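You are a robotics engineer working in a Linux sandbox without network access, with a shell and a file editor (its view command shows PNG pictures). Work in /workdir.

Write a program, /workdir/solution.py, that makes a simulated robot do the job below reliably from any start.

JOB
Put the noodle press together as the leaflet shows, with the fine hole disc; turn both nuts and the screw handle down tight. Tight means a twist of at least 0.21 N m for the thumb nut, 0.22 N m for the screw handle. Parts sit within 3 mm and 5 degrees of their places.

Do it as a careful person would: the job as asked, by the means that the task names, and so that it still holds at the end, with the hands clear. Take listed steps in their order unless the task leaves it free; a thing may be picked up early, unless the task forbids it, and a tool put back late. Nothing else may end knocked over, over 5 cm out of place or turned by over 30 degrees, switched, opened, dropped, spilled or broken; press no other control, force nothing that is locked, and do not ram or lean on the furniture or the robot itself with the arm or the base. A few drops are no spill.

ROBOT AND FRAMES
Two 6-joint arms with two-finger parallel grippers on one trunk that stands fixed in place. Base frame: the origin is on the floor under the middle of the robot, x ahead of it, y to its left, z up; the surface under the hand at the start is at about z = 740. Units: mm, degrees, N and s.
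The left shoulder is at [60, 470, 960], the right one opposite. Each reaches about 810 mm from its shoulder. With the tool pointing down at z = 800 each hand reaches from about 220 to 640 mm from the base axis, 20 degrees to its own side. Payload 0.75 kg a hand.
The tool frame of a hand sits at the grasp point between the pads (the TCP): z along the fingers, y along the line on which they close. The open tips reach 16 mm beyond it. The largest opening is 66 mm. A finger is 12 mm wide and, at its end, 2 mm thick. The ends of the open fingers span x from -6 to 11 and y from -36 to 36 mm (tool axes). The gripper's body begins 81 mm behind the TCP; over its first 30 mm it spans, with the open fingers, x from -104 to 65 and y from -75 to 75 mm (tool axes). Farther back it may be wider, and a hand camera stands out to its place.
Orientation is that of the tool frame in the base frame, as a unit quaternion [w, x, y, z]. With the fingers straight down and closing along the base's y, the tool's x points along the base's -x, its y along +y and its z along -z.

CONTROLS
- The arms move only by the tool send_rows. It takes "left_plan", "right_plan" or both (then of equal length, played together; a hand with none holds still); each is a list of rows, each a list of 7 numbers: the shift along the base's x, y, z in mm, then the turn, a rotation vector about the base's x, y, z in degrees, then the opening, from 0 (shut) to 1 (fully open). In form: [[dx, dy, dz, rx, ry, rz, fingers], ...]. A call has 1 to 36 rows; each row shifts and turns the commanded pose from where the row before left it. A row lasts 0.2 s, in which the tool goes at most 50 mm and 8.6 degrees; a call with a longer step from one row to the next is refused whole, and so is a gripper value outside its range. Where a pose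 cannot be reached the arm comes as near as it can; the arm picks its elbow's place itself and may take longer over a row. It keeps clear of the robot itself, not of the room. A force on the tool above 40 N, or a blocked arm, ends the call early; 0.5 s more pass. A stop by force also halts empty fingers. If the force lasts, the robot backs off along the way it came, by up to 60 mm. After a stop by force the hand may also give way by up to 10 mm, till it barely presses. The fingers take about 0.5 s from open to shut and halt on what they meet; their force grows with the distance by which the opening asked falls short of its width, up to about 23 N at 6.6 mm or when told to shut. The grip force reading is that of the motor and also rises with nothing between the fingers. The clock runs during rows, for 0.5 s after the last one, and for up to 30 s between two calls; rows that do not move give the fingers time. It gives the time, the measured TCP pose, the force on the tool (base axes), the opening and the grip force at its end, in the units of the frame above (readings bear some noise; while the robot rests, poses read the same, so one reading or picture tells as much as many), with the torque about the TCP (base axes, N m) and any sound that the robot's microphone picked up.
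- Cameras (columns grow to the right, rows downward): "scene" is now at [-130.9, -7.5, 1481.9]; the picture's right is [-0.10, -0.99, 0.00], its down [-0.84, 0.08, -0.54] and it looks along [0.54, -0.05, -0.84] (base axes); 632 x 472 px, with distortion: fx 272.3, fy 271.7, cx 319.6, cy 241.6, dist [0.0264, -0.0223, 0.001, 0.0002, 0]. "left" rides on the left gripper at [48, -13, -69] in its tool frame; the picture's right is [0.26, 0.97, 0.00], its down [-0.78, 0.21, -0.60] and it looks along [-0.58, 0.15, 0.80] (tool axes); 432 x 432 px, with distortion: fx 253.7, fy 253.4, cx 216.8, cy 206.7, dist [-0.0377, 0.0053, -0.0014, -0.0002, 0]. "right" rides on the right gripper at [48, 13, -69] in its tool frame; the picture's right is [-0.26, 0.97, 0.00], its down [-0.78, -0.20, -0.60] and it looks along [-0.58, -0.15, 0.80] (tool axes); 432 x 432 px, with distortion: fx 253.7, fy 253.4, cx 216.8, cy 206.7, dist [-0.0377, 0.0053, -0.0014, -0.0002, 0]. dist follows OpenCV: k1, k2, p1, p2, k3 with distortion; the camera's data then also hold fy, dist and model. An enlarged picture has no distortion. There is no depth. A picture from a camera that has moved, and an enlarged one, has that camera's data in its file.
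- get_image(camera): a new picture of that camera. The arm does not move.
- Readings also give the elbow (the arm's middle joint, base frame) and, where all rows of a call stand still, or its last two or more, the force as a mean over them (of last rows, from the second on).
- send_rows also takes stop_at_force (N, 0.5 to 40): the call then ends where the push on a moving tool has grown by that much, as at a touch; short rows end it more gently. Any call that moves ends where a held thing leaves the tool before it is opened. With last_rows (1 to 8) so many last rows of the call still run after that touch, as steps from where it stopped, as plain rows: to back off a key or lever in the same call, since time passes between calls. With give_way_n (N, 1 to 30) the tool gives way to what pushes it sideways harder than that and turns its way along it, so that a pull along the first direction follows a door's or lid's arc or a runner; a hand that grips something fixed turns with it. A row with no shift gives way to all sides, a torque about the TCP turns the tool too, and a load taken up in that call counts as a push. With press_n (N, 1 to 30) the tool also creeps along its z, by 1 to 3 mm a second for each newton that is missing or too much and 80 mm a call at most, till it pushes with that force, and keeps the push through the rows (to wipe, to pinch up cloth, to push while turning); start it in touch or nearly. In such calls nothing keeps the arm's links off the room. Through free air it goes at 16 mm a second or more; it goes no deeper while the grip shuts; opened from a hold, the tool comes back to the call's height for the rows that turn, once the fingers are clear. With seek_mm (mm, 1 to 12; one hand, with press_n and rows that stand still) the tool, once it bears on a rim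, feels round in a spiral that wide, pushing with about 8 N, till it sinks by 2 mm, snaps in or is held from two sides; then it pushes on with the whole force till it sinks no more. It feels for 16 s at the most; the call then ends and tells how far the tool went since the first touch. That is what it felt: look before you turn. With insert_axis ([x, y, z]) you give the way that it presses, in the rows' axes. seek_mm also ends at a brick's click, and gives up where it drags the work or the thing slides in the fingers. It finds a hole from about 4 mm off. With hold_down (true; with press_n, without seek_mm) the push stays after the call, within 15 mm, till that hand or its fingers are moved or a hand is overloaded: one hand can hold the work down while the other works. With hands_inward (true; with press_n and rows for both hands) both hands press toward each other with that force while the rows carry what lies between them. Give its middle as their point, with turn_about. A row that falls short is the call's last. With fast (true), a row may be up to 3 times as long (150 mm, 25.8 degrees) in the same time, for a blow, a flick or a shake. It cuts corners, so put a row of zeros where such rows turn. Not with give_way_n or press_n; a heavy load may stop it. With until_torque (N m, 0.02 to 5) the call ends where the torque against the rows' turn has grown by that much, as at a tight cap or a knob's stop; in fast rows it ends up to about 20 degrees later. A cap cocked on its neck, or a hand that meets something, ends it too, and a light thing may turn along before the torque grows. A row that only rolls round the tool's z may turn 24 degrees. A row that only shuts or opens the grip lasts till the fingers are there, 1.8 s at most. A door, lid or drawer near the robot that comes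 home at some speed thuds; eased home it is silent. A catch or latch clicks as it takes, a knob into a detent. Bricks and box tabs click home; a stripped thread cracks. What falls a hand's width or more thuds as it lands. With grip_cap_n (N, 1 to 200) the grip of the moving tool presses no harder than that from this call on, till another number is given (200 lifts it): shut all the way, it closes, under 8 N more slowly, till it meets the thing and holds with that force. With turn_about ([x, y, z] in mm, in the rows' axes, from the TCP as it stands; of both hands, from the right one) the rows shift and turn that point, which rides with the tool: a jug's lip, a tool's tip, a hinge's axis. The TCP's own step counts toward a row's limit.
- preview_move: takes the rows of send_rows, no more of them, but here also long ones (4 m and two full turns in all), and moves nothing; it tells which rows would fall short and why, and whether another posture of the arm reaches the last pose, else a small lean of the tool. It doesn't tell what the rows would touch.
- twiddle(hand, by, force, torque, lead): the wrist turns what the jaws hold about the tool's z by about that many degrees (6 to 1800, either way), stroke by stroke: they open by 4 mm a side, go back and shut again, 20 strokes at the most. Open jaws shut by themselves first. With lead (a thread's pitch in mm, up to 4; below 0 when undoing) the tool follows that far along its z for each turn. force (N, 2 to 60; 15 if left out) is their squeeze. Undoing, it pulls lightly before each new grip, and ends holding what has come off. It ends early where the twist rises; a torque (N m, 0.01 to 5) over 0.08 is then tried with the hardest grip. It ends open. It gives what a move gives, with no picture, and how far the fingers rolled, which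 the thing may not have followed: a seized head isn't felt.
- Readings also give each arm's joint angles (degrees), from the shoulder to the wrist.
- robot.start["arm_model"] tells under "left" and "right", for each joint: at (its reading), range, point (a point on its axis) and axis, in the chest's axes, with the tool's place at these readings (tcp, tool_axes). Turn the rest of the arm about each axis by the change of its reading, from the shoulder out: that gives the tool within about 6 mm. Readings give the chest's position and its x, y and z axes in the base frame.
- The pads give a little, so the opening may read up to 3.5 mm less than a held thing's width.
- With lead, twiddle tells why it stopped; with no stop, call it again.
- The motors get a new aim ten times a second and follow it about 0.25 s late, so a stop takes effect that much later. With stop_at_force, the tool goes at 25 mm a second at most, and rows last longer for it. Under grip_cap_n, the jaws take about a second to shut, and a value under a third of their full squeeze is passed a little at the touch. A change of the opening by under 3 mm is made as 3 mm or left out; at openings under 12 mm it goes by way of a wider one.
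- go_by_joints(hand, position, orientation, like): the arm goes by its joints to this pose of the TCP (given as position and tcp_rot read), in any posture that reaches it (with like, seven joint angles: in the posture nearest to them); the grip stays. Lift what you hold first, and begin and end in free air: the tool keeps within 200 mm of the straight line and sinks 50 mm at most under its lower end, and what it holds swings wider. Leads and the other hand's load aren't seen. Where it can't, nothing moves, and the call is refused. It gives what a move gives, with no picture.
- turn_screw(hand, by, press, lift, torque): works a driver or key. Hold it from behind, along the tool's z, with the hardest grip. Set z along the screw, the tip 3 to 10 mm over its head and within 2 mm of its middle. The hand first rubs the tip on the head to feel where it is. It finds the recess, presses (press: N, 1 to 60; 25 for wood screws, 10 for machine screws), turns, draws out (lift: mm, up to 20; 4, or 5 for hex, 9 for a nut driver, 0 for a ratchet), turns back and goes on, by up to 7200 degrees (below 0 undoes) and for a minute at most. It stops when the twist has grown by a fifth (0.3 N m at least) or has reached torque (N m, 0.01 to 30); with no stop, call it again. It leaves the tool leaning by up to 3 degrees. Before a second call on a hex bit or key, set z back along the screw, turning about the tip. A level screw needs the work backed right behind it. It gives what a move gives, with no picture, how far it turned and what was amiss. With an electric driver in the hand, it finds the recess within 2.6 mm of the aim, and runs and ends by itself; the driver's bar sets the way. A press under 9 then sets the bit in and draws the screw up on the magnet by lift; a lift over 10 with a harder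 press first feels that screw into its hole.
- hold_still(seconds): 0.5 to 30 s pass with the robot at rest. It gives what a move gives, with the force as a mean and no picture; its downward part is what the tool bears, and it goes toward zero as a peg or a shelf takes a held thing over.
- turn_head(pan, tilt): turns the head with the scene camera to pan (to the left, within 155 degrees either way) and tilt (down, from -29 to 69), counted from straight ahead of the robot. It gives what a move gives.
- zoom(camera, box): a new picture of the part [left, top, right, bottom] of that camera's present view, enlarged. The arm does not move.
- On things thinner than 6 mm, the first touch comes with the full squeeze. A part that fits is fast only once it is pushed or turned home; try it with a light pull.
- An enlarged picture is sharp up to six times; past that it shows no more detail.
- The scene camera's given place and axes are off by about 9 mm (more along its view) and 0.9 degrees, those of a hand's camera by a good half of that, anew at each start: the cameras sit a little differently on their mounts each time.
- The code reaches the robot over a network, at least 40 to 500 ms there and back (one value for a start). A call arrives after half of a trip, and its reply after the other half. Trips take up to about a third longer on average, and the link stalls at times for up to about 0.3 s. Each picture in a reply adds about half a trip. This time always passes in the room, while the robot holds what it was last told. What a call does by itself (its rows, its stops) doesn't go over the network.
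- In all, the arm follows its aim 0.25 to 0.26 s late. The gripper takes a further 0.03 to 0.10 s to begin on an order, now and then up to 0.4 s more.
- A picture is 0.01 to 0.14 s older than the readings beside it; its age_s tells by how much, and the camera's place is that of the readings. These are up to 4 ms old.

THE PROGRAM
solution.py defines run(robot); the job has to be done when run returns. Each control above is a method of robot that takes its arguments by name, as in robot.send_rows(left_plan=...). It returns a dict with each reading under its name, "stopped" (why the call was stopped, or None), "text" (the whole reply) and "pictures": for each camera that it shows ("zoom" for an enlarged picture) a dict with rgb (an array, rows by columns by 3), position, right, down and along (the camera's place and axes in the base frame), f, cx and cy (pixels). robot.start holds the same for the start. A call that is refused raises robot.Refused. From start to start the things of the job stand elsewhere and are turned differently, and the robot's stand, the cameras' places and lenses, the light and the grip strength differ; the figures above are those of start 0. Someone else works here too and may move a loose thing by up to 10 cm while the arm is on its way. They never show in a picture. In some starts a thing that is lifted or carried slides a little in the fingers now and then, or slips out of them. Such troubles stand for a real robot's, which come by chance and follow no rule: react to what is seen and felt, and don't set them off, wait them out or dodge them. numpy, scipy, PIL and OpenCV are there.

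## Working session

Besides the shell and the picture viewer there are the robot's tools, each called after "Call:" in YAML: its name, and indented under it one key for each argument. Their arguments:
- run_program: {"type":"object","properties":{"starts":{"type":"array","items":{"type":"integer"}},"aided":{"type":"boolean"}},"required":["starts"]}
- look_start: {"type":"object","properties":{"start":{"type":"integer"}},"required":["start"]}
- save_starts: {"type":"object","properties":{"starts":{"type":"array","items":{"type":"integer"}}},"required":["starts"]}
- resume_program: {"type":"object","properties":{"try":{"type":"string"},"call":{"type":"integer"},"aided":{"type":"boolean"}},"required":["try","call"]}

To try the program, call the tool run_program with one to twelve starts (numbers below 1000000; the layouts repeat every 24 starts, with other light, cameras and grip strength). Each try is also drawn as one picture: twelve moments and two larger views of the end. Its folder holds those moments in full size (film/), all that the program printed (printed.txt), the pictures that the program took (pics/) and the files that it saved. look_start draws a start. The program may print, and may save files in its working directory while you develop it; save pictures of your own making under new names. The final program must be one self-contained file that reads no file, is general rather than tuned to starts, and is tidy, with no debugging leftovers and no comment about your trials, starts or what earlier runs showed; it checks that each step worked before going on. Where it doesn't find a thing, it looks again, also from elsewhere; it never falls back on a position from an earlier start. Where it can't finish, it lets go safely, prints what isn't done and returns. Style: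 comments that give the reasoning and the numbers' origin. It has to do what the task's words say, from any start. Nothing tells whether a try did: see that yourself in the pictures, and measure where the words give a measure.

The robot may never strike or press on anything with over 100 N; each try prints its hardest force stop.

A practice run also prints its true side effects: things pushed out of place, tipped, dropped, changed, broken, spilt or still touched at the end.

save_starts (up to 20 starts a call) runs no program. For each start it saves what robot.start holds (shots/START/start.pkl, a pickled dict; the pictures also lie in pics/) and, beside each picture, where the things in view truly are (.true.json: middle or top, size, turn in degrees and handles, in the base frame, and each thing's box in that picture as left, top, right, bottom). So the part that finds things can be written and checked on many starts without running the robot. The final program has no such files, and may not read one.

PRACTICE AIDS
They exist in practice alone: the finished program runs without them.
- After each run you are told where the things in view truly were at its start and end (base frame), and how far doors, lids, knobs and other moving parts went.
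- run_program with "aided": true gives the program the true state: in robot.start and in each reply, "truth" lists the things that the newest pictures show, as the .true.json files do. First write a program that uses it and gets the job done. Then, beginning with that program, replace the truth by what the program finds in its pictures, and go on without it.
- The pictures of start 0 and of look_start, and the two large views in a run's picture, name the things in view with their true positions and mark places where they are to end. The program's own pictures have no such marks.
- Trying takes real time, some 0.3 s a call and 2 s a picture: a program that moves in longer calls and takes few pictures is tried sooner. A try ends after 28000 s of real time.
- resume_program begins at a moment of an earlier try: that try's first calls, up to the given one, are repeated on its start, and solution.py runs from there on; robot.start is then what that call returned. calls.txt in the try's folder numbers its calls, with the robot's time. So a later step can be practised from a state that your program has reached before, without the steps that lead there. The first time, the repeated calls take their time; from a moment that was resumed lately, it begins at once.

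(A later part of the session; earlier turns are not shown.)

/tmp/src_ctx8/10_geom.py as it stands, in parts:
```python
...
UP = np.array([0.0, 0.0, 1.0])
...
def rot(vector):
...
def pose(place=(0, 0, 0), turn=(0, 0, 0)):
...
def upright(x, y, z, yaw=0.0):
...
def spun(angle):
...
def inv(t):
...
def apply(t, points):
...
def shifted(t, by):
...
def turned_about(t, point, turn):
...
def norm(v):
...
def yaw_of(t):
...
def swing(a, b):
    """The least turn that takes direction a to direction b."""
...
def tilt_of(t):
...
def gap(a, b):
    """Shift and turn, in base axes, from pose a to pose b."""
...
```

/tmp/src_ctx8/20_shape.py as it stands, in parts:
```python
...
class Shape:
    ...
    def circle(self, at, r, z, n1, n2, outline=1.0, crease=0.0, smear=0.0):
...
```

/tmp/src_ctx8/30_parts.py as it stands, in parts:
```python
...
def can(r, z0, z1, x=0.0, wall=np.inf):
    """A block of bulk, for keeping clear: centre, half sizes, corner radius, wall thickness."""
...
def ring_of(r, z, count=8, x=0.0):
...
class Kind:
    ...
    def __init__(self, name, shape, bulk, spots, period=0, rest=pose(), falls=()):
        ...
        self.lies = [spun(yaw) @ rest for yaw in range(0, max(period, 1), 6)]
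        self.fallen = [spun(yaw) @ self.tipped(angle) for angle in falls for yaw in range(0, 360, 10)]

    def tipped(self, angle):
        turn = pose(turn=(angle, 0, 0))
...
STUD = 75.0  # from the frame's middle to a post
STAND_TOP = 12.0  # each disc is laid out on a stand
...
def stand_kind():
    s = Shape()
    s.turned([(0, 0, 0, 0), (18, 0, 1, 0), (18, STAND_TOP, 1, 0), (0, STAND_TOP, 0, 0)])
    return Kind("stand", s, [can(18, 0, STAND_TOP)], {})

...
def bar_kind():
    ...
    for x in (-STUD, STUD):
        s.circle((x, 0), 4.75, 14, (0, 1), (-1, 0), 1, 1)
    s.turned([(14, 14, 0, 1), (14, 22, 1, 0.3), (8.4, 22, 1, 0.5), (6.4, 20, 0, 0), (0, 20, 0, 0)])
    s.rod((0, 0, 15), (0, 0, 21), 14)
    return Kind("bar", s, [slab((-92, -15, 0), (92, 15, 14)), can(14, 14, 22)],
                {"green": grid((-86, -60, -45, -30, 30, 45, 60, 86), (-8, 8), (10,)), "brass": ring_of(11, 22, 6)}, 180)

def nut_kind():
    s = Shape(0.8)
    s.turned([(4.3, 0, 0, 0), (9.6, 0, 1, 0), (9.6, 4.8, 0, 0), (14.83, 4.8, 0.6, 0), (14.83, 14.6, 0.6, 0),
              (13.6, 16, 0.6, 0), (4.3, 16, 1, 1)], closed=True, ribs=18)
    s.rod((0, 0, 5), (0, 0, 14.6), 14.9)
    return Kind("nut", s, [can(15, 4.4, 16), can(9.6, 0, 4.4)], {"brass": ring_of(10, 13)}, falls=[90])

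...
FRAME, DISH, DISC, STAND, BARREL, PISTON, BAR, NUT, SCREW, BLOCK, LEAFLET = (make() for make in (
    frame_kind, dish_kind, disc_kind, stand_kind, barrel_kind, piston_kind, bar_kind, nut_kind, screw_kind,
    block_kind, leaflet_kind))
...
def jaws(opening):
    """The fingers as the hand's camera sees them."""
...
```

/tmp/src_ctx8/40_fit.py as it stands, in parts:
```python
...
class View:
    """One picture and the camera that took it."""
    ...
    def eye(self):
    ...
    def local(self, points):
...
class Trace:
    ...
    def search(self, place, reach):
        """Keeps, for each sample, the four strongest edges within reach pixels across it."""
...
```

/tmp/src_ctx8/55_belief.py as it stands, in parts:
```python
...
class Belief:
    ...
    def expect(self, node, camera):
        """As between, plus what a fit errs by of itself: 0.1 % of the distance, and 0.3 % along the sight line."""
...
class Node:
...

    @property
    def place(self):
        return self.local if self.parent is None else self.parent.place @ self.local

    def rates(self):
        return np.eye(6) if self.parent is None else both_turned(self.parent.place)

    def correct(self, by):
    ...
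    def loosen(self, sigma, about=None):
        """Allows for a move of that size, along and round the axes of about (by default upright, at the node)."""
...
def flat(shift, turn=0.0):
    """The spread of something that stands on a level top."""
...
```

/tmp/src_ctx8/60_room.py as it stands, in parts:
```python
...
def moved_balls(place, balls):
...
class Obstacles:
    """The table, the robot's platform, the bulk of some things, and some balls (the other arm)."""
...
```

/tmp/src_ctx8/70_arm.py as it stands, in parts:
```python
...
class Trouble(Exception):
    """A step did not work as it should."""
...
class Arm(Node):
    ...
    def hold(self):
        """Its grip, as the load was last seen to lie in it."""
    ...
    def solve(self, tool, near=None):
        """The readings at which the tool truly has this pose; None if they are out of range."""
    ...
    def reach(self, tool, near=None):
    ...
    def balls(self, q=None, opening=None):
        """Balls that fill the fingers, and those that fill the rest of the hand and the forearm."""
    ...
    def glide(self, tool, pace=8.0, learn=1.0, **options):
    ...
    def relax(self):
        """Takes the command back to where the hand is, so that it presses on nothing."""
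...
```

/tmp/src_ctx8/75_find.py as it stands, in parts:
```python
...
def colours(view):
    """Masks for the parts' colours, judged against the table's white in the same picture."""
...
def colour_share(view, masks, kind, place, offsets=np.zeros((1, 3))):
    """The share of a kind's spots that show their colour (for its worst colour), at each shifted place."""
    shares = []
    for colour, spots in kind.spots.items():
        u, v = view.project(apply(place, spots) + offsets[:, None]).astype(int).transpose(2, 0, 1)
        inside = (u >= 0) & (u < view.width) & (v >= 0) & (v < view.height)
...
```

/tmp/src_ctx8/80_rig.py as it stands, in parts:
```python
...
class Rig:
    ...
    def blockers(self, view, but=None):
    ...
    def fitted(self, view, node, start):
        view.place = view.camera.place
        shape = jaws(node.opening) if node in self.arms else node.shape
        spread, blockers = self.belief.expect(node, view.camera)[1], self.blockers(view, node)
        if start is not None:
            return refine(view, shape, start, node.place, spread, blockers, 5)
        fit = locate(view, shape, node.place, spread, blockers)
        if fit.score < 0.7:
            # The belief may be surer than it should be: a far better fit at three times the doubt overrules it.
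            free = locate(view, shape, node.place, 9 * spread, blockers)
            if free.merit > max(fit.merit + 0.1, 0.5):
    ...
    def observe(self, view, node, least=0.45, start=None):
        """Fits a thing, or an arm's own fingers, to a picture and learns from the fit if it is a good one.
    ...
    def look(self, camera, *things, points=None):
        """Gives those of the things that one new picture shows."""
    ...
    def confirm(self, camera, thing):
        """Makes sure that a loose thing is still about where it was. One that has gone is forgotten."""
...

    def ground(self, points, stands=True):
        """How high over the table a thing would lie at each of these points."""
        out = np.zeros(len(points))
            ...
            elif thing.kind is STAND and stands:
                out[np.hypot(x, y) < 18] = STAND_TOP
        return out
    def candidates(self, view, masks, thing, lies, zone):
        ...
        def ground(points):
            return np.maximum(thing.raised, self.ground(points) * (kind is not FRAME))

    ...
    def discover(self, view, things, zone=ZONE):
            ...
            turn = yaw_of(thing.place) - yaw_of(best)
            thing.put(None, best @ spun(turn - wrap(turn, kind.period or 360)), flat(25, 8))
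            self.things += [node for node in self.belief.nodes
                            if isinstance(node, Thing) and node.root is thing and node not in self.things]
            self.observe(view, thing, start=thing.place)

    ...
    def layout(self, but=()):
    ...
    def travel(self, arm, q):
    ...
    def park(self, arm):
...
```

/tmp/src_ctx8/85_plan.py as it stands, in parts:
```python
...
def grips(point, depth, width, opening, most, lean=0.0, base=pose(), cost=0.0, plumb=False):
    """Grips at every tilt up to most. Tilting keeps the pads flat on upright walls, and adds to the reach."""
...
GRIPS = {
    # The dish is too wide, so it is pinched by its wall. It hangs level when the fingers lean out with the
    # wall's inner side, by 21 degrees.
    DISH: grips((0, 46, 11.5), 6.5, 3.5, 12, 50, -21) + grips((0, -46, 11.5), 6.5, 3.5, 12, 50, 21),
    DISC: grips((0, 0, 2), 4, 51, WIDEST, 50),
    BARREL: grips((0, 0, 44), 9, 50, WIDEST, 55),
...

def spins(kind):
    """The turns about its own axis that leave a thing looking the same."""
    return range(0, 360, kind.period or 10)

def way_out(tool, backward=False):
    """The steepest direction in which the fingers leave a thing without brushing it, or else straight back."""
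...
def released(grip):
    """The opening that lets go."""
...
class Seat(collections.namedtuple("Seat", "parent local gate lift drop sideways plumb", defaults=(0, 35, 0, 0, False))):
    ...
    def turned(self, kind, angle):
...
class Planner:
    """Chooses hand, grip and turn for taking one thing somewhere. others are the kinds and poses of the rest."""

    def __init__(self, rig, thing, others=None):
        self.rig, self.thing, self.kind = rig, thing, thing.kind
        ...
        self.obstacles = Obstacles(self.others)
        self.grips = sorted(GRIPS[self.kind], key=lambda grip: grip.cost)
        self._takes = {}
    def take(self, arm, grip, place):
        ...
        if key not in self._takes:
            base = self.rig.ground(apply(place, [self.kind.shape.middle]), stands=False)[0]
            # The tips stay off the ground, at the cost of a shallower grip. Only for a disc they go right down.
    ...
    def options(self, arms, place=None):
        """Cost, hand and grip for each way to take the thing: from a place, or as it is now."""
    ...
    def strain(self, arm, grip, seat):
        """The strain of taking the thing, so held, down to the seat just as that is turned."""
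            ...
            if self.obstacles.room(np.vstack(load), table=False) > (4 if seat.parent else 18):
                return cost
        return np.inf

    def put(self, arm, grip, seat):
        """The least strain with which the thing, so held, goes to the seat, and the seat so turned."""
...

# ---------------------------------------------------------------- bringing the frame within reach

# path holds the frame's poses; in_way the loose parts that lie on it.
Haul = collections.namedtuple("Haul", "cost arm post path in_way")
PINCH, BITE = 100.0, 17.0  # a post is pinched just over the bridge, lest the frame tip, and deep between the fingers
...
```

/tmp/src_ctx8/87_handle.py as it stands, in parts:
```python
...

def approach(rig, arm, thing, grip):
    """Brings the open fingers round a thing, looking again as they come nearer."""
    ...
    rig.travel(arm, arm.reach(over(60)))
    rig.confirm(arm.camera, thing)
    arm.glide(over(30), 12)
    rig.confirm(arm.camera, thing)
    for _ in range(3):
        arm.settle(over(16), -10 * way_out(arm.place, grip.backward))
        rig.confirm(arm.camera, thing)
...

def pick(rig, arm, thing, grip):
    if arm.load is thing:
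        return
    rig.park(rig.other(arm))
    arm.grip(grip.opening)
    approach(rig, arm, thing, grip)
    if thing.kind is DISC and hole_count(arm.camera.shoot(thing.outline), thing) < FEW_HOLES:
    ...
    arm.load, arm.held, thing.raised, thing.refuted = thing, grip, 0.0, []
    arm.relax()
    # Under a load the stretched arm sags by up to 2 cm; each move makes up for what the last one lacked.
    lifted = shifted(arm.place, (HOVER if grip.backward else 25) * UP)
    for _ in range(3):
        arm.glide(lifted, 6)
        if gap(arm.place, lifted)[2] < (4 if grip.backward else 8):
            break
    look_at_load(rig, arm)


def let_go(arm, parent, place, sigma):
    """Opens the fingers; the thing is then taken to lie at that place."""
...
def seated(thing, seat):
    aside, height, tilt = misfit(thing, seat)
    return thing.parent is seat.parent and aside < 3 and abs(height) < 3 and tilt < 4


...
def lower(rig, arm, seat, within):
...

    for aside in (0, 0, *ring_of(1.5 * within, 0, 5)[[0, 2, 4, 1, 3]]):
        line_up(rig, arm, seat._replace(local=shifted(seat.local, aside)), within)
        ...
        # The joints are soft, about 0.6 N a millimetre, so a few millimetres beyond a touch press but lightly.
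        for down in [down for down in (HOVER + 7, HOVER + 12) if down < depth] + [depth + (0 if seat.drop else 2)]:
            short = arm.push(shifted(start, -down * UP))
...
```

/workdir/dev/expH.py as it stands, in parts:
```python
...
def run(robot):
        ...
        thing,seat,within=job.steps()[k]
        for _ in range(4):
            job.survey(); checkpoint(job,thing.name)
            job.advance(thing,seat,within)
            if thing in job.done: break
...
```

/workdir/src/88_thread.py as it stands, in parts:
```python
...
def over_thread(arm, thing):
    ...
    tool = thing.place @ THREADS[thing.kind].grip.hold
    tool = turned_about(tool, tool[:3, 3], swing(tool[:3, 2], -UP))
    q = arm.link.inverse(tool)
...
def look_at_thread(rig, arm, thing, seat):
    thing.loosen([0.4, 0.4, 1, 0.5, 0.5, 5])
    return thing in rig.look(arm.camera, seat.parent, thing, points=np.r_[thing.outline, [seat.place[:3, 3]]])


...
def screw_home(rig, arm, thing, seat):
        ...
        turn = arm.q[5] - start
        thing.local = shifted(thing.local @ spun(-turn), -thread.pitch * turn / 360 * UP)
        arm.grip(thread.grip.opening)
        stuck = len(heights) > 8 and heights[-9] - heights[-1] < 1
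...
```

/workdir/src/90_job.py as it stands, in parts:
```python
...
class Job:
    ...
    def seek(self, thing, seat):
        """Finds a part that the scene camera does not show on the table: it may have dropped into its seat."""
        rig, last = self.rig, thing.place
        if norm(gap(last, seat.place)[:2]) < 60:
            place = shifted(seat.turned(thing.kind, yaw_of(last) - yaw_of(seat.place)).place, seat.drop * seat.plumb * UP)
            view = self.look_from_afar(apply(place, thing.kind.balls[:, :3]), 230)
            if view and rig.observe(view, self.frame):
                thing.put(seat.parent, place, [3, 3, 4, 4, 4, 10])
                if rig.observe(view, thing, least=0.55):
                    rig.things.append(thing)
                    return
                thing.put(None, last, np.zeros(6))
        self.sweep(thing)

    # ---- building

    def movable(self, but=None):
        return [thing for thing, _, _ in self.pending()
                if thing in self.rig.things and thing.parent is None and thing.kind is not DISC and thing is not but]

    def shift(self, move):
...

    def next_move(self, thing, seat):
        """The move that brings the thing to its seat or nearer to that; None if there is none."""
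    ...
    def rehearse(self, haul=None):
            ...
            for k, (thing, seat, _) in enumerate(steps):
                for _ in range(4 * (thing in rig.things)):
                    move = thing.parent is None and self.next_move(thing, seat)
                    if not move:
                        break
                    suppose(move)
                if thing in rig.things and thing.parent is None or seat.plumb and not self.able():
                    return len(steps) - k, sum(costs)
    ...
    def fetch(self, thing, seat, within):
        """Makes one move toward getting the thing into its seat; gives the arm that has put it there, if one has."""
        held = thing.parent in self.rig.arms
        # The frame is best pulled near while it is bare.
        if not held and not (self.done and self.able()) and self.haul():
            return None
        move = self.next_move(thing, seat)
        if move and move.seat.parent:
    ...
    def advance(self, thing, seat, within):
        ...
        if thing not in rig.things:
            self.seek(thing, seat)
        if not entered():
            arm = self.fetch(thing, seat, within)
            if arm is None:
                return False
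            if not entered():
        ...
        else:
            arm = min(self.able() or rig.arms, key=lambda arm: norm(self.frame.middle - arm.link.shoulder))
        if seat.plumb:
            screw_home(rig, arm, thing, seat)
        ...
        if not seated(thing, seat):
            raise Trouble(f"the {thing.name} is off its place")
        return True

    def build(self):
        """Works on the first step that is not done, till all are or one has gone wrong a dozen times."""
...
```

```bash
cd /workdir; python3 - <<'E'
exec(open('dev/sub.py').read())
# ---- parts
sub('src/30_parts.py',
'''        self.fallen = [spun(yaw) @ self.tipped(angle) for angle in falls for yaw in range(0, 360, 10)]
''','''        self.fallen = [spun(yaw) @ self.tipped(angle) for angle in falls
                       for yaw in (range(0, 360, 10) if angle < 180 else range(0, max(period, 1), 6))]
''',
'''(18, 0, 1, 0), (18, STAND_TOP, 1, 0)''','''(15, 0, 1, 0), (15, STAND_TOP, 1, 0)''',
'''[can(18, 0, STAND_TOP)]''','''[can(15, 0, STAND_TOP)]''',
'''        s.circle((x, 0), 4.75, 14, (0, 1), (-1, 0), 1, 1)
    s.turned([(14, 14''','''        s.circle((x, 0), 4.75, 14, (0, 1), (-1, 0), 1, 1)
    for x, r in ((-STUD, 4.75), (0, 6.4), (STUD, 4.75)):
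        s.circle((x, 0), r, 0, (0, -1), (-1, 0), 1, 1)
    s.turned([(14, 14''',
'''(-8, 8), (10,)), "brass": ring_of(11, 22, 6)}, 180)''','''(-8, 8), (10,)), "brass": ring_of(11, 22, 6)}, 180,
                falls=[180])''',
'''[(4.3, 0, 0, 0), (9.6, 0, 1, 0), (9.6, 4.8, 0, 0),''','''[(4.3, 0, 1, 1), (9.6, 0, 1, 0.5), (9.6, 4.8, 0, 0.3),''',
'''{"brass": ring_of(10, 13)}, falls=[90])''','''{"brass": ring_of(10, 13)}, falls=[90, 180])''')
sub('src/75_find.py',
'''    for colour, spots in kind.spots.items():
''','''    for colour, spots in list(kind.spots.items())[:1 if place[2, 2] < -0.5 else None]:  # upside down, only the first shows
''')
# ---- rig
sub('src/80_rig.py',
'''            view.place = view.camera.place
        return good

    def picture''','''            view.place = view.camera.place
        # From above, the cross bar hides all of the frame but its base, which is too far down to tell where
        # the studs are. So the bar is fitted as well, and has the last word.
        for bar in self.things if start is None and (good or fit.count < 12) else ():
            if bar.kind is BAR and bar.parent is node:
                self.observe(view, bar, least=0.55)
        return good

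    def picture''',
'''    def ground(self, points, stands=True):
        """How high over the table a thing would lie at each of these points."""''','''    def ground(self, points, stands=False):
        """How high over the table a thing would lie at each of these points; on a stand only if it is a disc."""''',
'''np.hypot(x, y) < 18]''','''np.hypot(x, y) < 15]''',
'''self.ground(points) * (kind is not FRAME))''','''self.ground(points, kind is DISC) * (kind is not FRAME))''',
'''flat(25, 8))
            self.things +=''','''flat(25, 8))
            if thing.upside_down:
                thing.loosen([0, 0, 2, 4, 4, 0])  # the bar may rest on its boss and one end
            self.things +=''')
sub('src/85_plan.py',
'''[self.kind.shape.middle]), stands=False)[0]''','''[self.kind.shape.middle]))[0]''')
sub('src/55_belief.py',
'''    @property
    def outline(self):''','''    @property
    def upside_down(self):
        """Whether it lies on its top, or is held from below."""
        return self.local[2, 2] * (1 if isinstance(self.parent, Arm) else -1) > 0.4

    @property
    def outline(self):''')
# ---- plan
sub('src/85_plan.py',
'''

def spins(kind):''','''# A nut or the bar may land upside down. One hand then takes it from below and passes it to the other.
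FROM_BELOW = {NUT: grips((0, 0, -10), 4.5, 29.7, 46, 55, base=pose(turn=(180, 0, 0))),
              BAR: [grip for x in (-10, 10) for grip in grips((x, 0, -5.5), 4.5, 30, 44, 50, base=pose(turn=(180, 0, 0)))]}
FROM_ABOVE = {NUT: [GRIPS[NUT][0]._replace(hold=spun(spin) @ GRIPS[NUT][0].hold) for spin in range(0, 360, 30)],
              BAR: [grip for spin in (0, 180) for x in (-12, 12)
                    for grip in grips((x, 0, 8.5), 4.5, 30, 44, 0, base=spun(spin))]}


def spins(kind):''',
'''    def __init__(self, rig, thing, others=None):''','''    def __init__(self, rig, thing, others=None, choice=None):''',
'''sorted(GRIPS[self.kind], key''','''sorted(choice or GRIPS[self.kind], key''',
'''                return cost
        return np.inf

    def put(''','''                # With the camera beyond the bar's end, the bar does not hide the post that a nut is to go on.
                return cost + bool(seat.parent) * max(0, -(seat.local @ grip.hold)[:2, 0] @ seat.local[:2, 3] / STUD)
        return np.inf

    def put(''',
'''

# ---------------------------------------------------------------- bringing the frame within reach
''','''

def meeting(rig, thing, arm, hold):
    """The strain, this arm's pose and the other's grip for passing on a thing that it holds from below."""
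    other, rest, best = rig.other(arm), rig.layout(but=[thing]), (np.inf, None, None)
    room, side = Obstacles(rest), np.sign(arm.link.shoulder[1])
    for z, yaw, pitch, roll in itertools.product((900, 1000, 1100), (50, 70, 90), (0, 20, 40), range(0, 360, 30)):
        there = pose((400, 0, z), rot((0, 0, side * yaw)) @ rot((0, 90 + pitch, 0)) @ rot((0, 0, roll)))
        way = [shifted(there, -by * there[:3, 2]) for by in (60, 25, 0)]
        cost = z / 200 + other.strain(way, room, least=15, load=thing.kind)  # the lower, the shorter a fall
        for grip in FROM_ABOVE[thing.kind] if cost < best[0] else ():
            place = there @ inv(grip.hold)
            tool = place @ hold
            total = cost + arm.strain([tool, shifted(tool, -50 * tool[:3, 2])], room, least=15, load=thing.kind)
            if total < best[0] and room.room(moved_balls(place, thing.kind.balls)) > 25:
                giver = Obstacles([], np.vstack(arm.balls(arm.solve(tool), grip.width)))
                best = min(best, (total + other.strain(way, giver, grip.opening, 2), tool, grip._replace(backward=True)), key=rating)
    return best


# ---------------------------------------------------------------- bringing the frame within reach
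''')
# ---- handle
sub('src/87_handle.py',
'''def approach(rig, arm, thing, grip):''','''def check_way_up(rig, arm, thing):
    """From afar, a nut or the bar looks much the same either way up; from near, one of the two fits better."""
    view, doubt = rig.picture(arm.camera, thing), np.diag(np.square([3, 3, 3, 4, 4, 3]))
    same, over = (locate(view, thing.shape, turned_about(thing.place, thing.middle, turn * thing.place[:3, 0]), doubt,
                         rig.blockers(view, thing)) for turn in (0, 180))
    if over.merit > same.merit + 0.04:
        thing.put(None, over.place, [2, 2, 1, 2, 2, 2])
        raise Trouble(f"the {thing.name} lies the other way up")


def approach(rig, arm, thing, grip):''',
'''    arm.glide(over(30), 12)
''','''    arm.glide(over(30), 12)
    if thing.moved and thing.parent is None and thing.kind in FROM_BELOW:
        check_way_up(rig, arm, thing)
''',
'''def pick(rig, arm, thing, grip):
    if arm.load is thing:
        return
    rig.park(rig.other(arm))
    arm.grip(grip.opening)
''','''def grasp(rig, arm, thing, grip):
    arm.grip(grip.opening)
''',
'''    arm.relax()
    # Under a load''','''    arm.relax()


def pick(rig, arm, thing, grip):
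    if arm.load is thing:
        return
    rig.park(rig.other(arm))
    grasp(rig, arm, thing, grip)
    # Under a load''',
'''def let_go(arm, parent''','''def turn_over(rig, thing):
    """Takes a thing that lies upside down, and passes it to the other hand, which so has it the right way up."""
    takes = sorted(Planner(rig, thing, choice=FROM_BELOW[thing.kind]).options(rig.arms), key=rating)
    arm, grip = next(((arm, grip) for _, arm, grip in takes if meeting(rig, thing, arm, grip.hold)[2]), (None, None))
    if grip:
        pick(rig, arm, thing, grip)
        _, tool, grip = meeting(rig, thing, arm, arm.hold.hold)
    if not grip:
        raise Trouble(f"the {thing.name} cannot be turned over")
    rig.travel(arm, arm.reach(tool))
    look_at_load(rig, arm)
    arm.rest()
    grasp(rig, rig.other(arm), thing, grip)
    arm.load = None
    arm.grip(released(arm.held))
    arm.glide(shifted(arm.place, 50 * way_out(arm.place, True)), 6)
    look_at_load(rig, rig.other(arm))
    rig.park(arm)


def let_go(arm, parent''',
'''    return thing.parent is seat.parent and aside < 3 and abs(height) < 3 and tilt < 4
''','''    # The tilt of a flat thing is seen only to some degrees, but one that is cocked also stands high.
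    return thing.parent is seat.parent and aside < 3 and -5 < height < 3 and tilt < 7
''',
'''[depth + (0 if seat.drop else 2)]''','''[depth + beyond]''',
'''    for aside in (0, 0, *ring_of''','''    beyond = 4 if seat.plumb else 0 if seat.drop else 2
    for aside in (0, 0, *ring_of''')
# ---- thread
sub('src/88_thread.py',
'''    tool = turned_about(tool, tool[:3, 3], swing(tool[:3, 2], -UP))''','''    tool = turned_about(tool, apply(tool, (0, 0, 10)), swing(tool[:3, 2], -UP))''',
'''    thing.loosen([0.4, 0.4, 1, 0.5, 0.5, 5])
    return thing in rig.look(arm.camera, seat.parent, thing, points=np.r_[thing.outline, [seat.place[:3, 3]]])
''','''    """Tells whether the thing is seen. If not at once, the frame may have shifted, or the thing sit cocked."""
    for doubt in ([0.4, 0.4, 1, 0.5, 0.5, 5], [1.5, 1.5, 2, 6, 6, 10]):
        thing.loosen(doubt)
        if thing in rig.look(arm.camera, seat.parent, thing, points=np.r_[thing.outline, [seat.place[:3, 3]]]):
            return True
        rig.confirm(arm.camera, seat.parent)
    return False
''',
'''        thing.local = shifted(thing.local @ spun(-turn), -thread.pitch * turn / 360 * UP)
''','''        # The stroke sets it straight on its thread, even if it sat cocked.
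        height = max(heights[-1] - thread.pitch * turn / 360, 0)
        thing.put(seat.parent, seat.place @ upright(0, 0, height, yaw_of(thing.local) - turn), [0.4, 0.4, 0.7, 1, 1, 2])
''')
# ---- job
sub('src/90_job.py',
'''        rig, last = self.rig, thing.place
        if norm(gap(last, seat.place)[:2]) < 60:
            place = shifted(seat.turned(thing.kind, yaw_of(last) - yaw_of(seat.place)).place, seat.drop * seat.plumb * UP)
            view = self.look_from_afar(apply(place, thing.kind.balls[:, :3]), 230)
            if view and rig.observe(view, self.frame):
                thing.put(seat.parent, place, [3, 3, 4, 4, 4, 10])
                if rig.observe(view, thing, least=0.55):
                    rig.things.append(thing)
                    return
                thing.put(None, last, np.zeros(6))
        self.sweep(thing)
''','''        rig, last = self.rig, thing.place
        place = shifted(seat.turned(thing.kind, yaw_of(last) - yaw_of(seat.place)).place, seat.drop * seat.plumb * UP)
        view = self.look_from_afar(apply(place, thing.kind.balls[:, :3]), 230)
        if view and rig.observe(view, self.frame):
            thing.put(seat.parent, place, [3, 3, 4, 4, 4, 10])
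            # An empty seat has edges much like those of its part, but not its colour.
            if colour_share(view, colours(view), thing.kind, thing.place)[0] > 0.3 and rig.observe(view, thing, least=0.55):
                rig.things.append(thing)
                return
            thing.put(None, last, np.zeros(6))
        self.sweep(thing)
''',
'''    def movable(self, but=None):
        return [thing for thing, _, _ in self.pending()
                if thing in self.rig.things and thing.parent is None and thing.kind is not DISC and thing is not but]
''','''    def at_hand(self, thing):
        """Whether a part lies on the table, ready to be taken."""
        return thing in self.rig.things and thing.parent is None and not thing.upside_down

    def movable(self, but=None):
        return [thing for thing, _, _ in self.pending() if self.at_hand(thing) and thing.kind is not DISC and thing is not but]
''',
'''                for _ in range(4 * (thing in rig.things)):
                    move = thing.parent is None and self.next_move(thing, seat)
''','''                for _ in range(4):
                    move = self.at_hand(thing) and self.next_move(thing, seat)
''',
'''if thing in rig.things and thing.parent is None or seat.plumb and not self.able():''','''if self.at_hand(thing) or seat.plumb and not self.able():''',
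'''        held = thing.parent in self.rig.arms
''','''        held = thing.parent in self.rig.arms
        if thing.kind in FROM_BELOW and thing.upside_down:
            turn_over(self.rig, thing)
            return None
''',
'''            self.seek(thing, seat)
        if not entered():
''','''            self.seek(thing, seat)
        if thing.parent is seat.parent and not entered():
            inspect(rig, self.nearest(), thing, [2, 2, 3, 4, 4, 1], views=2)
        if not entered():
''',
'''            arm = min(self.able() or rig.arms, key=lambda arm: norm(self.frame.middle - arm.link.shoulder))
''','''            arm = self.nearest()
''',
'''    def next_move(self''','''    def nearest(self):
        return min(self.able() or self.rig.arms, key=lambda arm: norm(self.frame.middle - arm.link.shoulder))

    def next_move(self''',
'''            raise Trouble(f"the {thing.name} is off its place")
''','''            raise Trouble(f"the {thing.name} is off its place")
        if thing is self.bar:  # it lies level on the posts, with 0.75 mm of play round the studs
            thing.put(seat.parent, seat.place, flat(0.4, 0.3))
''')
E
tools/build.sh dev/harness.py dev/log.py; python3 tools/names.py 2>&1 | tail; cat dev/offl.py | head -30
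```

```text
2981 lines
unused local loose in hauls
unused local lane in hauls
unused local move in layout_after
unused local there in pinch
unused local pads in look_at_load
unused local blockers in look_at_load
unused local height in set_down
unused local in_doubt in survey
undefined NAMES in observe
undefined JOB in run
# offline survey on the logged tiles
exec(open('/workdir/dev/tools.py').read())
class Fake:
    def __init__(s,st):
        s.L=pickle.load(open(f'/workdir/runs/011_start{st}/log.pkl','rb')); S=pickle.load(open(f'/workdir/shots/{st-24}/start.pkl','rb'))
        s.start=dict(s.L[0]['r'],arm_model=S['arm_model'],pictures=dict(S['pictures'],scene=s.L[0]['pic']))
def pano(rig,L,times=4.5):
    cam=rig.head; pts=grid(ZONE[:,0],ZONE[:,1],[TABLE,TABLE+200]); pts=np.r_[pts,[[850,0,1030]]]
    pixel=cam.sees(pts)[0]; low, high = pixel.min(0).clip(0, cam.size), pixel.max(0).clip(0, cam.size)
    f, centre = cam.whole.f * times, ((cam.whole.cx, cam.whole.cy) - low) * times
    size = tuple(int(v) for v in (high - low) * times)
    ramps = [np.minimum(np.arange(n), np.arange(n)[::-1]).clip(0, 40) for n in cam.size[::-1]]
    feather = np.outer(*ramps).astype(np.float32)[..., None]
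    total = np.zeros((*size[::-1], 4), np.float32)
    for e in L[:12]:
        picture=e['pic']; w={'tile':1,'leaflet':.02,'full':.0003}[e['tag']]
        scale = f / picture["f"]
        move = np.c_[np.eye(2) * scale, centre - scale * np.array([picture["cx"], picture["cy"]])]
        total += w*cv2.warpAffine(np.dstack([picture["rgb"] * feather, feather]), move, size)
    rgb = total[..., :3] / np.maximum(total[..., 3:], 1e-3)
    return View(dict(rgb=rgb.clip(0, 255).astype(np.uint8), f=f, cx=centre[0], cy=centre[1]), cam)
if __name__=='__main__':
    D=pickle.load(open('/workdir/dev/scn.pkl','rb'))
    _loc=locate
    for st in map(int,sys.argv[1:]):
        fk=Fake(st); rig=Rig(fk); v=pano(rig,fk.L); t0=time.time()
        log=[]
        def locate(view,shape,*a):
            f=_loc(view,shape,*a); log.append((shape,f)); return f
        rig.discover(v,[LEAFLET],np.array([[560,-250],[900,250]]))
```

```bash
cd /workdir; python3 - <<'E'
exec(open('dev/sub.py').read())
sub('src/90_job.py',
'''            # An empty seat has edges much like those of its part, but not its colour.
            if colour_share(view, colours(view), thing.kind, thing.place)[0] > 0.3 and rig.observe(view, thing, least=0.55):
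''','''            # The empty ring has edges much like those of a disc, but not its colour.
            empty = thing.kind is DISC and colour_share(view, colours(view), DISC, thing.place)[0] < 0.3
            if not empty and rig.observe(view, thing, least=0.55):
''')
sub('src/87_handle.py',
'''    view, doubt = rig.picture(arm.camera, thing), np.diag(np.square([3, 3, 3, 4, 4, 3]))
''','''    view = rig.picture(arm.camera, thing)
    doubt = rig.belief.expect(thing, arm.camera)[1] + np.diag(np.square([2, 2, 2, 3, 3, 2]))
''',
'''    if over.merit > same.merit + 0.04:''','''    if over.merit > max(same.merit + 0.04, 0.5):''',
'''    rig.confirm(arm.camera, thing)
    arm.glide(over(30), 12)
    if thing.moved and thing.parent is None and thing.kind in FROM_BELOW:
        check_way_up(rig, arm, thing)
''','''    if thing.moved and thing.parent is None and thing.kind in FROM_BELOW:
        check_way_up(rig, arm, thing)
    rig.confirm(arm.camera, thing)
    arm.glide(over(30), 12)
''')
E
cat > dev/wayup.py <<'E'
exec(open('/workdir/dev/tools.py').read())
import re
np.set_printoptions(precision=1,suppress=True,linewidth=200)
K={k.name:k for k in list(globals().values()) if isinstance(k,Kind)}
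class C: place=np.eye(4); arm=None
def test(d,n,kind):
    e=pickle.load(open('/workdir/runs/%s/ov/%04d.pkl'%(d,n),'rb')); C.place=e['place']
    v=View(dict(rgb=cv2.imdecode(e['jpg'],1),f=e['f'],cx=e['cx'],cy=e['cy']),C)
    p=e['fit']; bl=[(K[k].shape,q) for k,q in e['things'] if norm(gap(p,q)[:3])>15]+[(jaws(o),q) for o,q in e['jaws']]
    doubt=np.diag(np.square([3,3,3,3,3,3])); m=apply(p,kind.shape.middle)
    f=[locate(v,kind.shape,turned_about(p,m,t*p[:3,0]),doubt,bl) for t in(0,180)]
    print(d,n,kind.name,'same %.2f (%d) over %.2f (%d)  diff %.2f'%(f[0].merit,f[0].count,f[1].merit,f[1].count,f[1].merit-f[0].merit),'z',f[0].place[2,3].round(1),f[1].place[2,3].round(1),'tilt %.0f'%tilt_of(f[1].place))
for n in(901,903,907): test('038_start5',n,NUT)
for n in(426,428,434): test('034_start5',n,BAR)
for d in sorted(glob.glob('/workdir/runs/038_*')):
    L=open(d+'/log.txt').read().split('\n')
    for i,l in enumerate(L):
        m=re.search(r'PICK (first nut|second nut|bar) ',l)
        if m and 'sees '+m[1] in L[i+1] and ' ok ' in L[i+1] and i<600: test(os.path.basename(d),int(re.search(r'\[(\d+)',L[i+1])[1]),BAR if m[1]=='bar' else NUT)
E
python3 dev/wayup.py
```

```text
038_start5 901 nut same 0.53 (180) over 0.44 (289)  diff -0.09 z 739.7 755.6 tilt 180
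038_start5 903 nut same 0.49 (175) over 0.36 (279)  diff -0.13 z 738.1 757.6 tilt 177
038_start5 907 nut same 0.52 (172) over 0.40 (282)  diff -0.13 z 739.3 757.8 tilt 180
034_start5 426 bar same 0.65 (370) over 0.38 (242)  diff -0.27 z 740.1 776.9 tilt 177
034_start5 428 bar same 0.72 (346) over 0.36 (253)  diff -0.36 z 740.8 774.6 tilt 178
034_start5 434 bar same 0.71 (374) over 0.35 (267)  diff -0.36 z 740.5 775.1 tilt 177
038_start1 453 bar same 0.93 (367) over 0.52 (239)  diff -0.41 z 739.7 764.6 tilt 175
038_start1 500 nut same 0.58 (179) over 0.35 (289)  diff -0.22 z 739.3 757.8 tilt 176
038_start1 623 nut same 0.57 (179) over 0.33 (286)  diff -0.24 z 739.3 758.3 tilt 176
038_start10 405 bar same 0.90 (316) over 0.50 (248)  diff -0.39 z 739.5 764.0 tilt 174
038_start10 458 nut same 0.49 (179) over 0.30 (287)  diff -0.19 z 737.7 756.6 tilt 175
038_start10 588 nut same 0.46 (181) over 0.29 (288)  diff -0.17 z 738.3 756.4 tilt 176
038_start2 369 bar same 0.83 (227) over 0.44 (142)  diff -0.39 z 740.4 761.7 tilt 175
038_start2 432 nut same 0.79 (125) over 0.30 (221)  diff -0.49 z 739.9 759.5 tilt 177
038_start2 470 nut same 0.57 (182) over 0.33 (288)  diff -0.24 z 739.6 756.6 tilt 176
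038_start2 622 nut same 0.57 (179) over 0.33 (284)  diff -0.25 z 740.1 758.2 tilt 176
038_start33 327 bar same 0.87 (320) over 0.49 (246)  diff -0.38 z 739.5 768.6 tilt 174
038_start33 354 bar same 0.84 (312) over 0.48 (239)  diff -0.36 z 738.5 767.4 tilt 174
038_start33 388 bar same 0.87 (328) over 0.56 (250)  diff -0.31 z 739.8 765.9 tilt 177
038_start33 433 nut same 0.66 (182) over 0.35 (289)  diff -0.31 z 739.9 758.3 tilt 177
038_start33 466 nut same 0.51 (180) over 0.35 (289)  diff -0.16 z 739.3 759.4 tilt 177
038_start33 526 nut same 0.72 (118) over 0.44 (183)  diff -0.27 z 754.9 754.9 tilt 90
038_start33 560 nut same 0.50 (181) over 0.37 (287)  diff -0.13 z 739.0 756.8 tilt 176
038_start33 661 nut same 0.61 (178) over 0.32 (289)  diff -0.29 z 737.6 756.2 tilt 175
038_start33 701 nut same 0.49 (181) over 0.33 (287)  diff -0.16 z 737.0 756.6 tilt 177
038_start35 325 bar same 0.95 (326) over 0.46 (250)  diff -0.49 z 740.3 766.9 tilt 175
038_start35 368 bar same 0.81 (325) over 0.52 (249)  diff -0.29 z 739.1 764.6 tilt 175
038_start35 416 nut same 0.65 (170) over 0.30 (284)  diff -0.35 z 740.1 758.5 tilt 173
038_start35 455 nut same 0.53 (183) over 0.29 (285)  diff -0.23 z 737.3 757.5 tilt 176
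038_start4 452 bar same 0.92 (338) over 0.50 (264)  diff -0.42 z 739.8 765.3 tilt 175
038_start4 509 nut same 0.61 (179) over 0.32 (288)  diff -0.28 z 740.1 758.5 tilt 176
038_start4 621 nut same 0.57 (177) over 0.35 (288)  diff -0.22 z 739.2 758.2 tilt 176
038_start5 334 bar same 0.94 (331) over 0.55 (219)  diff -0.38 z 739.8 756.8 tilt 174
038_start5 374 bar same 0.89 (322) over 0.56 (270)  diff -0.33 z 739.9 770.3 tilt 178
038_start5 412 bar same 0.88 (348) over 0.54 (255)  diff -0.33 z 739.6 768.0 tilt 177
038_start5 460 nut same 0.62 (174) over 0.34 (289)  diff -0.27 z 739.8 758.0 tilt 174
038_start5 499 nut same 0.51 (180) over 0.33 (286)  diff -0.18 z 738.1 757.6 tilt 175
038_start5 613 nut same 0.65 (181) over 0.34 (286)  diff -0.30 z 739.9 756.3 tilt 176
038_start6 368 bar same 0.85 (346) over 0.48 (263)  diff -0.37 z 739.9 765.5 tilt 175
038_start6 420 nut same 0.61 (180) over 0.34 (289)  diff -0.27 z 738.5 758.0 tilt 176
038_start6 540 nut same 0.53 (176) over 0.28 (286)  diff -0.24 z 739.2 758.5 tilt 174
038_start6 586 nut same 0.47 (180) over 0.26 (288)  diff -0.21 z 739.1 755.9 tilt 176
038_start8 59 nut same 0.69 (179) over 0.36 (286)  diff -0.33 z 740.2 758.4 tilt 177
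038_start8 495 bar same 0.90 (325) over 0.55 (243)  diff -0.35 z 739.1 764.5 tilt 178
038_start8 550 nut same 0.61 (179) over 0.34 (286)  diff -0.27 z 739.9 758.4 tilt 176
038_start8 659 nut same 0.48 (181) over 0.37 (287)  diff -0.11 z 737.2 757.8 tilt 176
```

```bash
cd /workdir; cat dev/draw.py; cat > dev/wayup2.py <<'E'
exec(open('/workdir/dev/wayup.py').read().split('def test')[0])
ims=[]
def show(d,n,kind,flip,dz):
    e=pickle.load(open('/workdir/runs/%s/ov/%04d.pkl'%(d,n),'rb')); C.place=e['place']
    v=View(dict(rgb=cv2.imdecode(e['jpg'],1),f=e['f'],cx=e['cx'],cy=e['cy']),C)
    p=e['fit']; bl=[(K[k].shape,q) for k,q in e['things'] if norm(gap(p,q)[:3])>15]+[(jaws(o),q) for o,q in e['jaws']]
    doubt=np.diag(np.square([3,3,3,3,3,3])); m=apply(p,kind.shape.middle)
    f=locate(v,kind.shape,shifted(turned_about(p,m,flip*p[:3,0]),dz*UP),doubt,bl)
    im=overlay(v,[(kind.shape,f.place)],1,[]); cv2.putText(im,'%d %.2f z%.1f'%(n,f.merit,f.place[2,3]),(3,14),0,.5,(255,0,0),1); ims.append(im)
for n in(901,903,907): show('038_start5',n,NUT,180,3)
show('034_start5',426,BAR,180,-8); show('034_start5',434,BAR,180,-8)
show('038_start10',588,NUT,0,0); show('038_start6',586,NUT,0,0); show('038_start8',659,NUT,0,0); show('038_start1',500,NUT,0,0)
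montage(ims,3)
E
python3 dev/wayup2.py && echo OK
```

```text
np.set_printoptions(precision=2,suppress=True,linewidth=200)
def overlay(view,items,up=2,others=()):
    im=cv2.resize(view.rgb,None,fx=up,fy=up,interpolation=cv2.INTER_CUBIC)
    im=(255*(im/255.)**0.7).astype(np.uint8)
    for shape,place in items:
        t=Trace(view,shape,place,[o for o in others if o[0] is not shape or o[1] is not place],spacing=5,most=1000)
        if not len(t): continue
        px,_,_=t.pixels(place)
        for (u,v),w in zip((px+.5)*up-.5,t.weight):
            cv2.circle(im,(int(round(u*16)),int(round(v*16))),12,(255,0,255) if w>=.6 else (0,255,255),-1,cv2.LINE_AA,4)
    return im
def montage(ims,cols,path='/tmp/a.png'):
    from PIL import Image
    w=max(i.shape[1] for i in ims); h=max(i.shape[0] for i in ims)
    W=Image.new('RGB',(w*cols,h*((len(ims)+cols-1)//cols)))
    for k,i in enumerate(ims): W.paste(Image.fromarray(i),(w*(k%cols),h*(k//cols)))
    W.save(path)
NAMES={'press frame':FRAME,'catch dish':DISH,'fine hole disc':DISC,'star disc':DISC,'press barrel':BARREL,'press piston':PISTON,'cross bar':BAR,'thumb nut':NUT,'screw handle':SCREW}
OK
```

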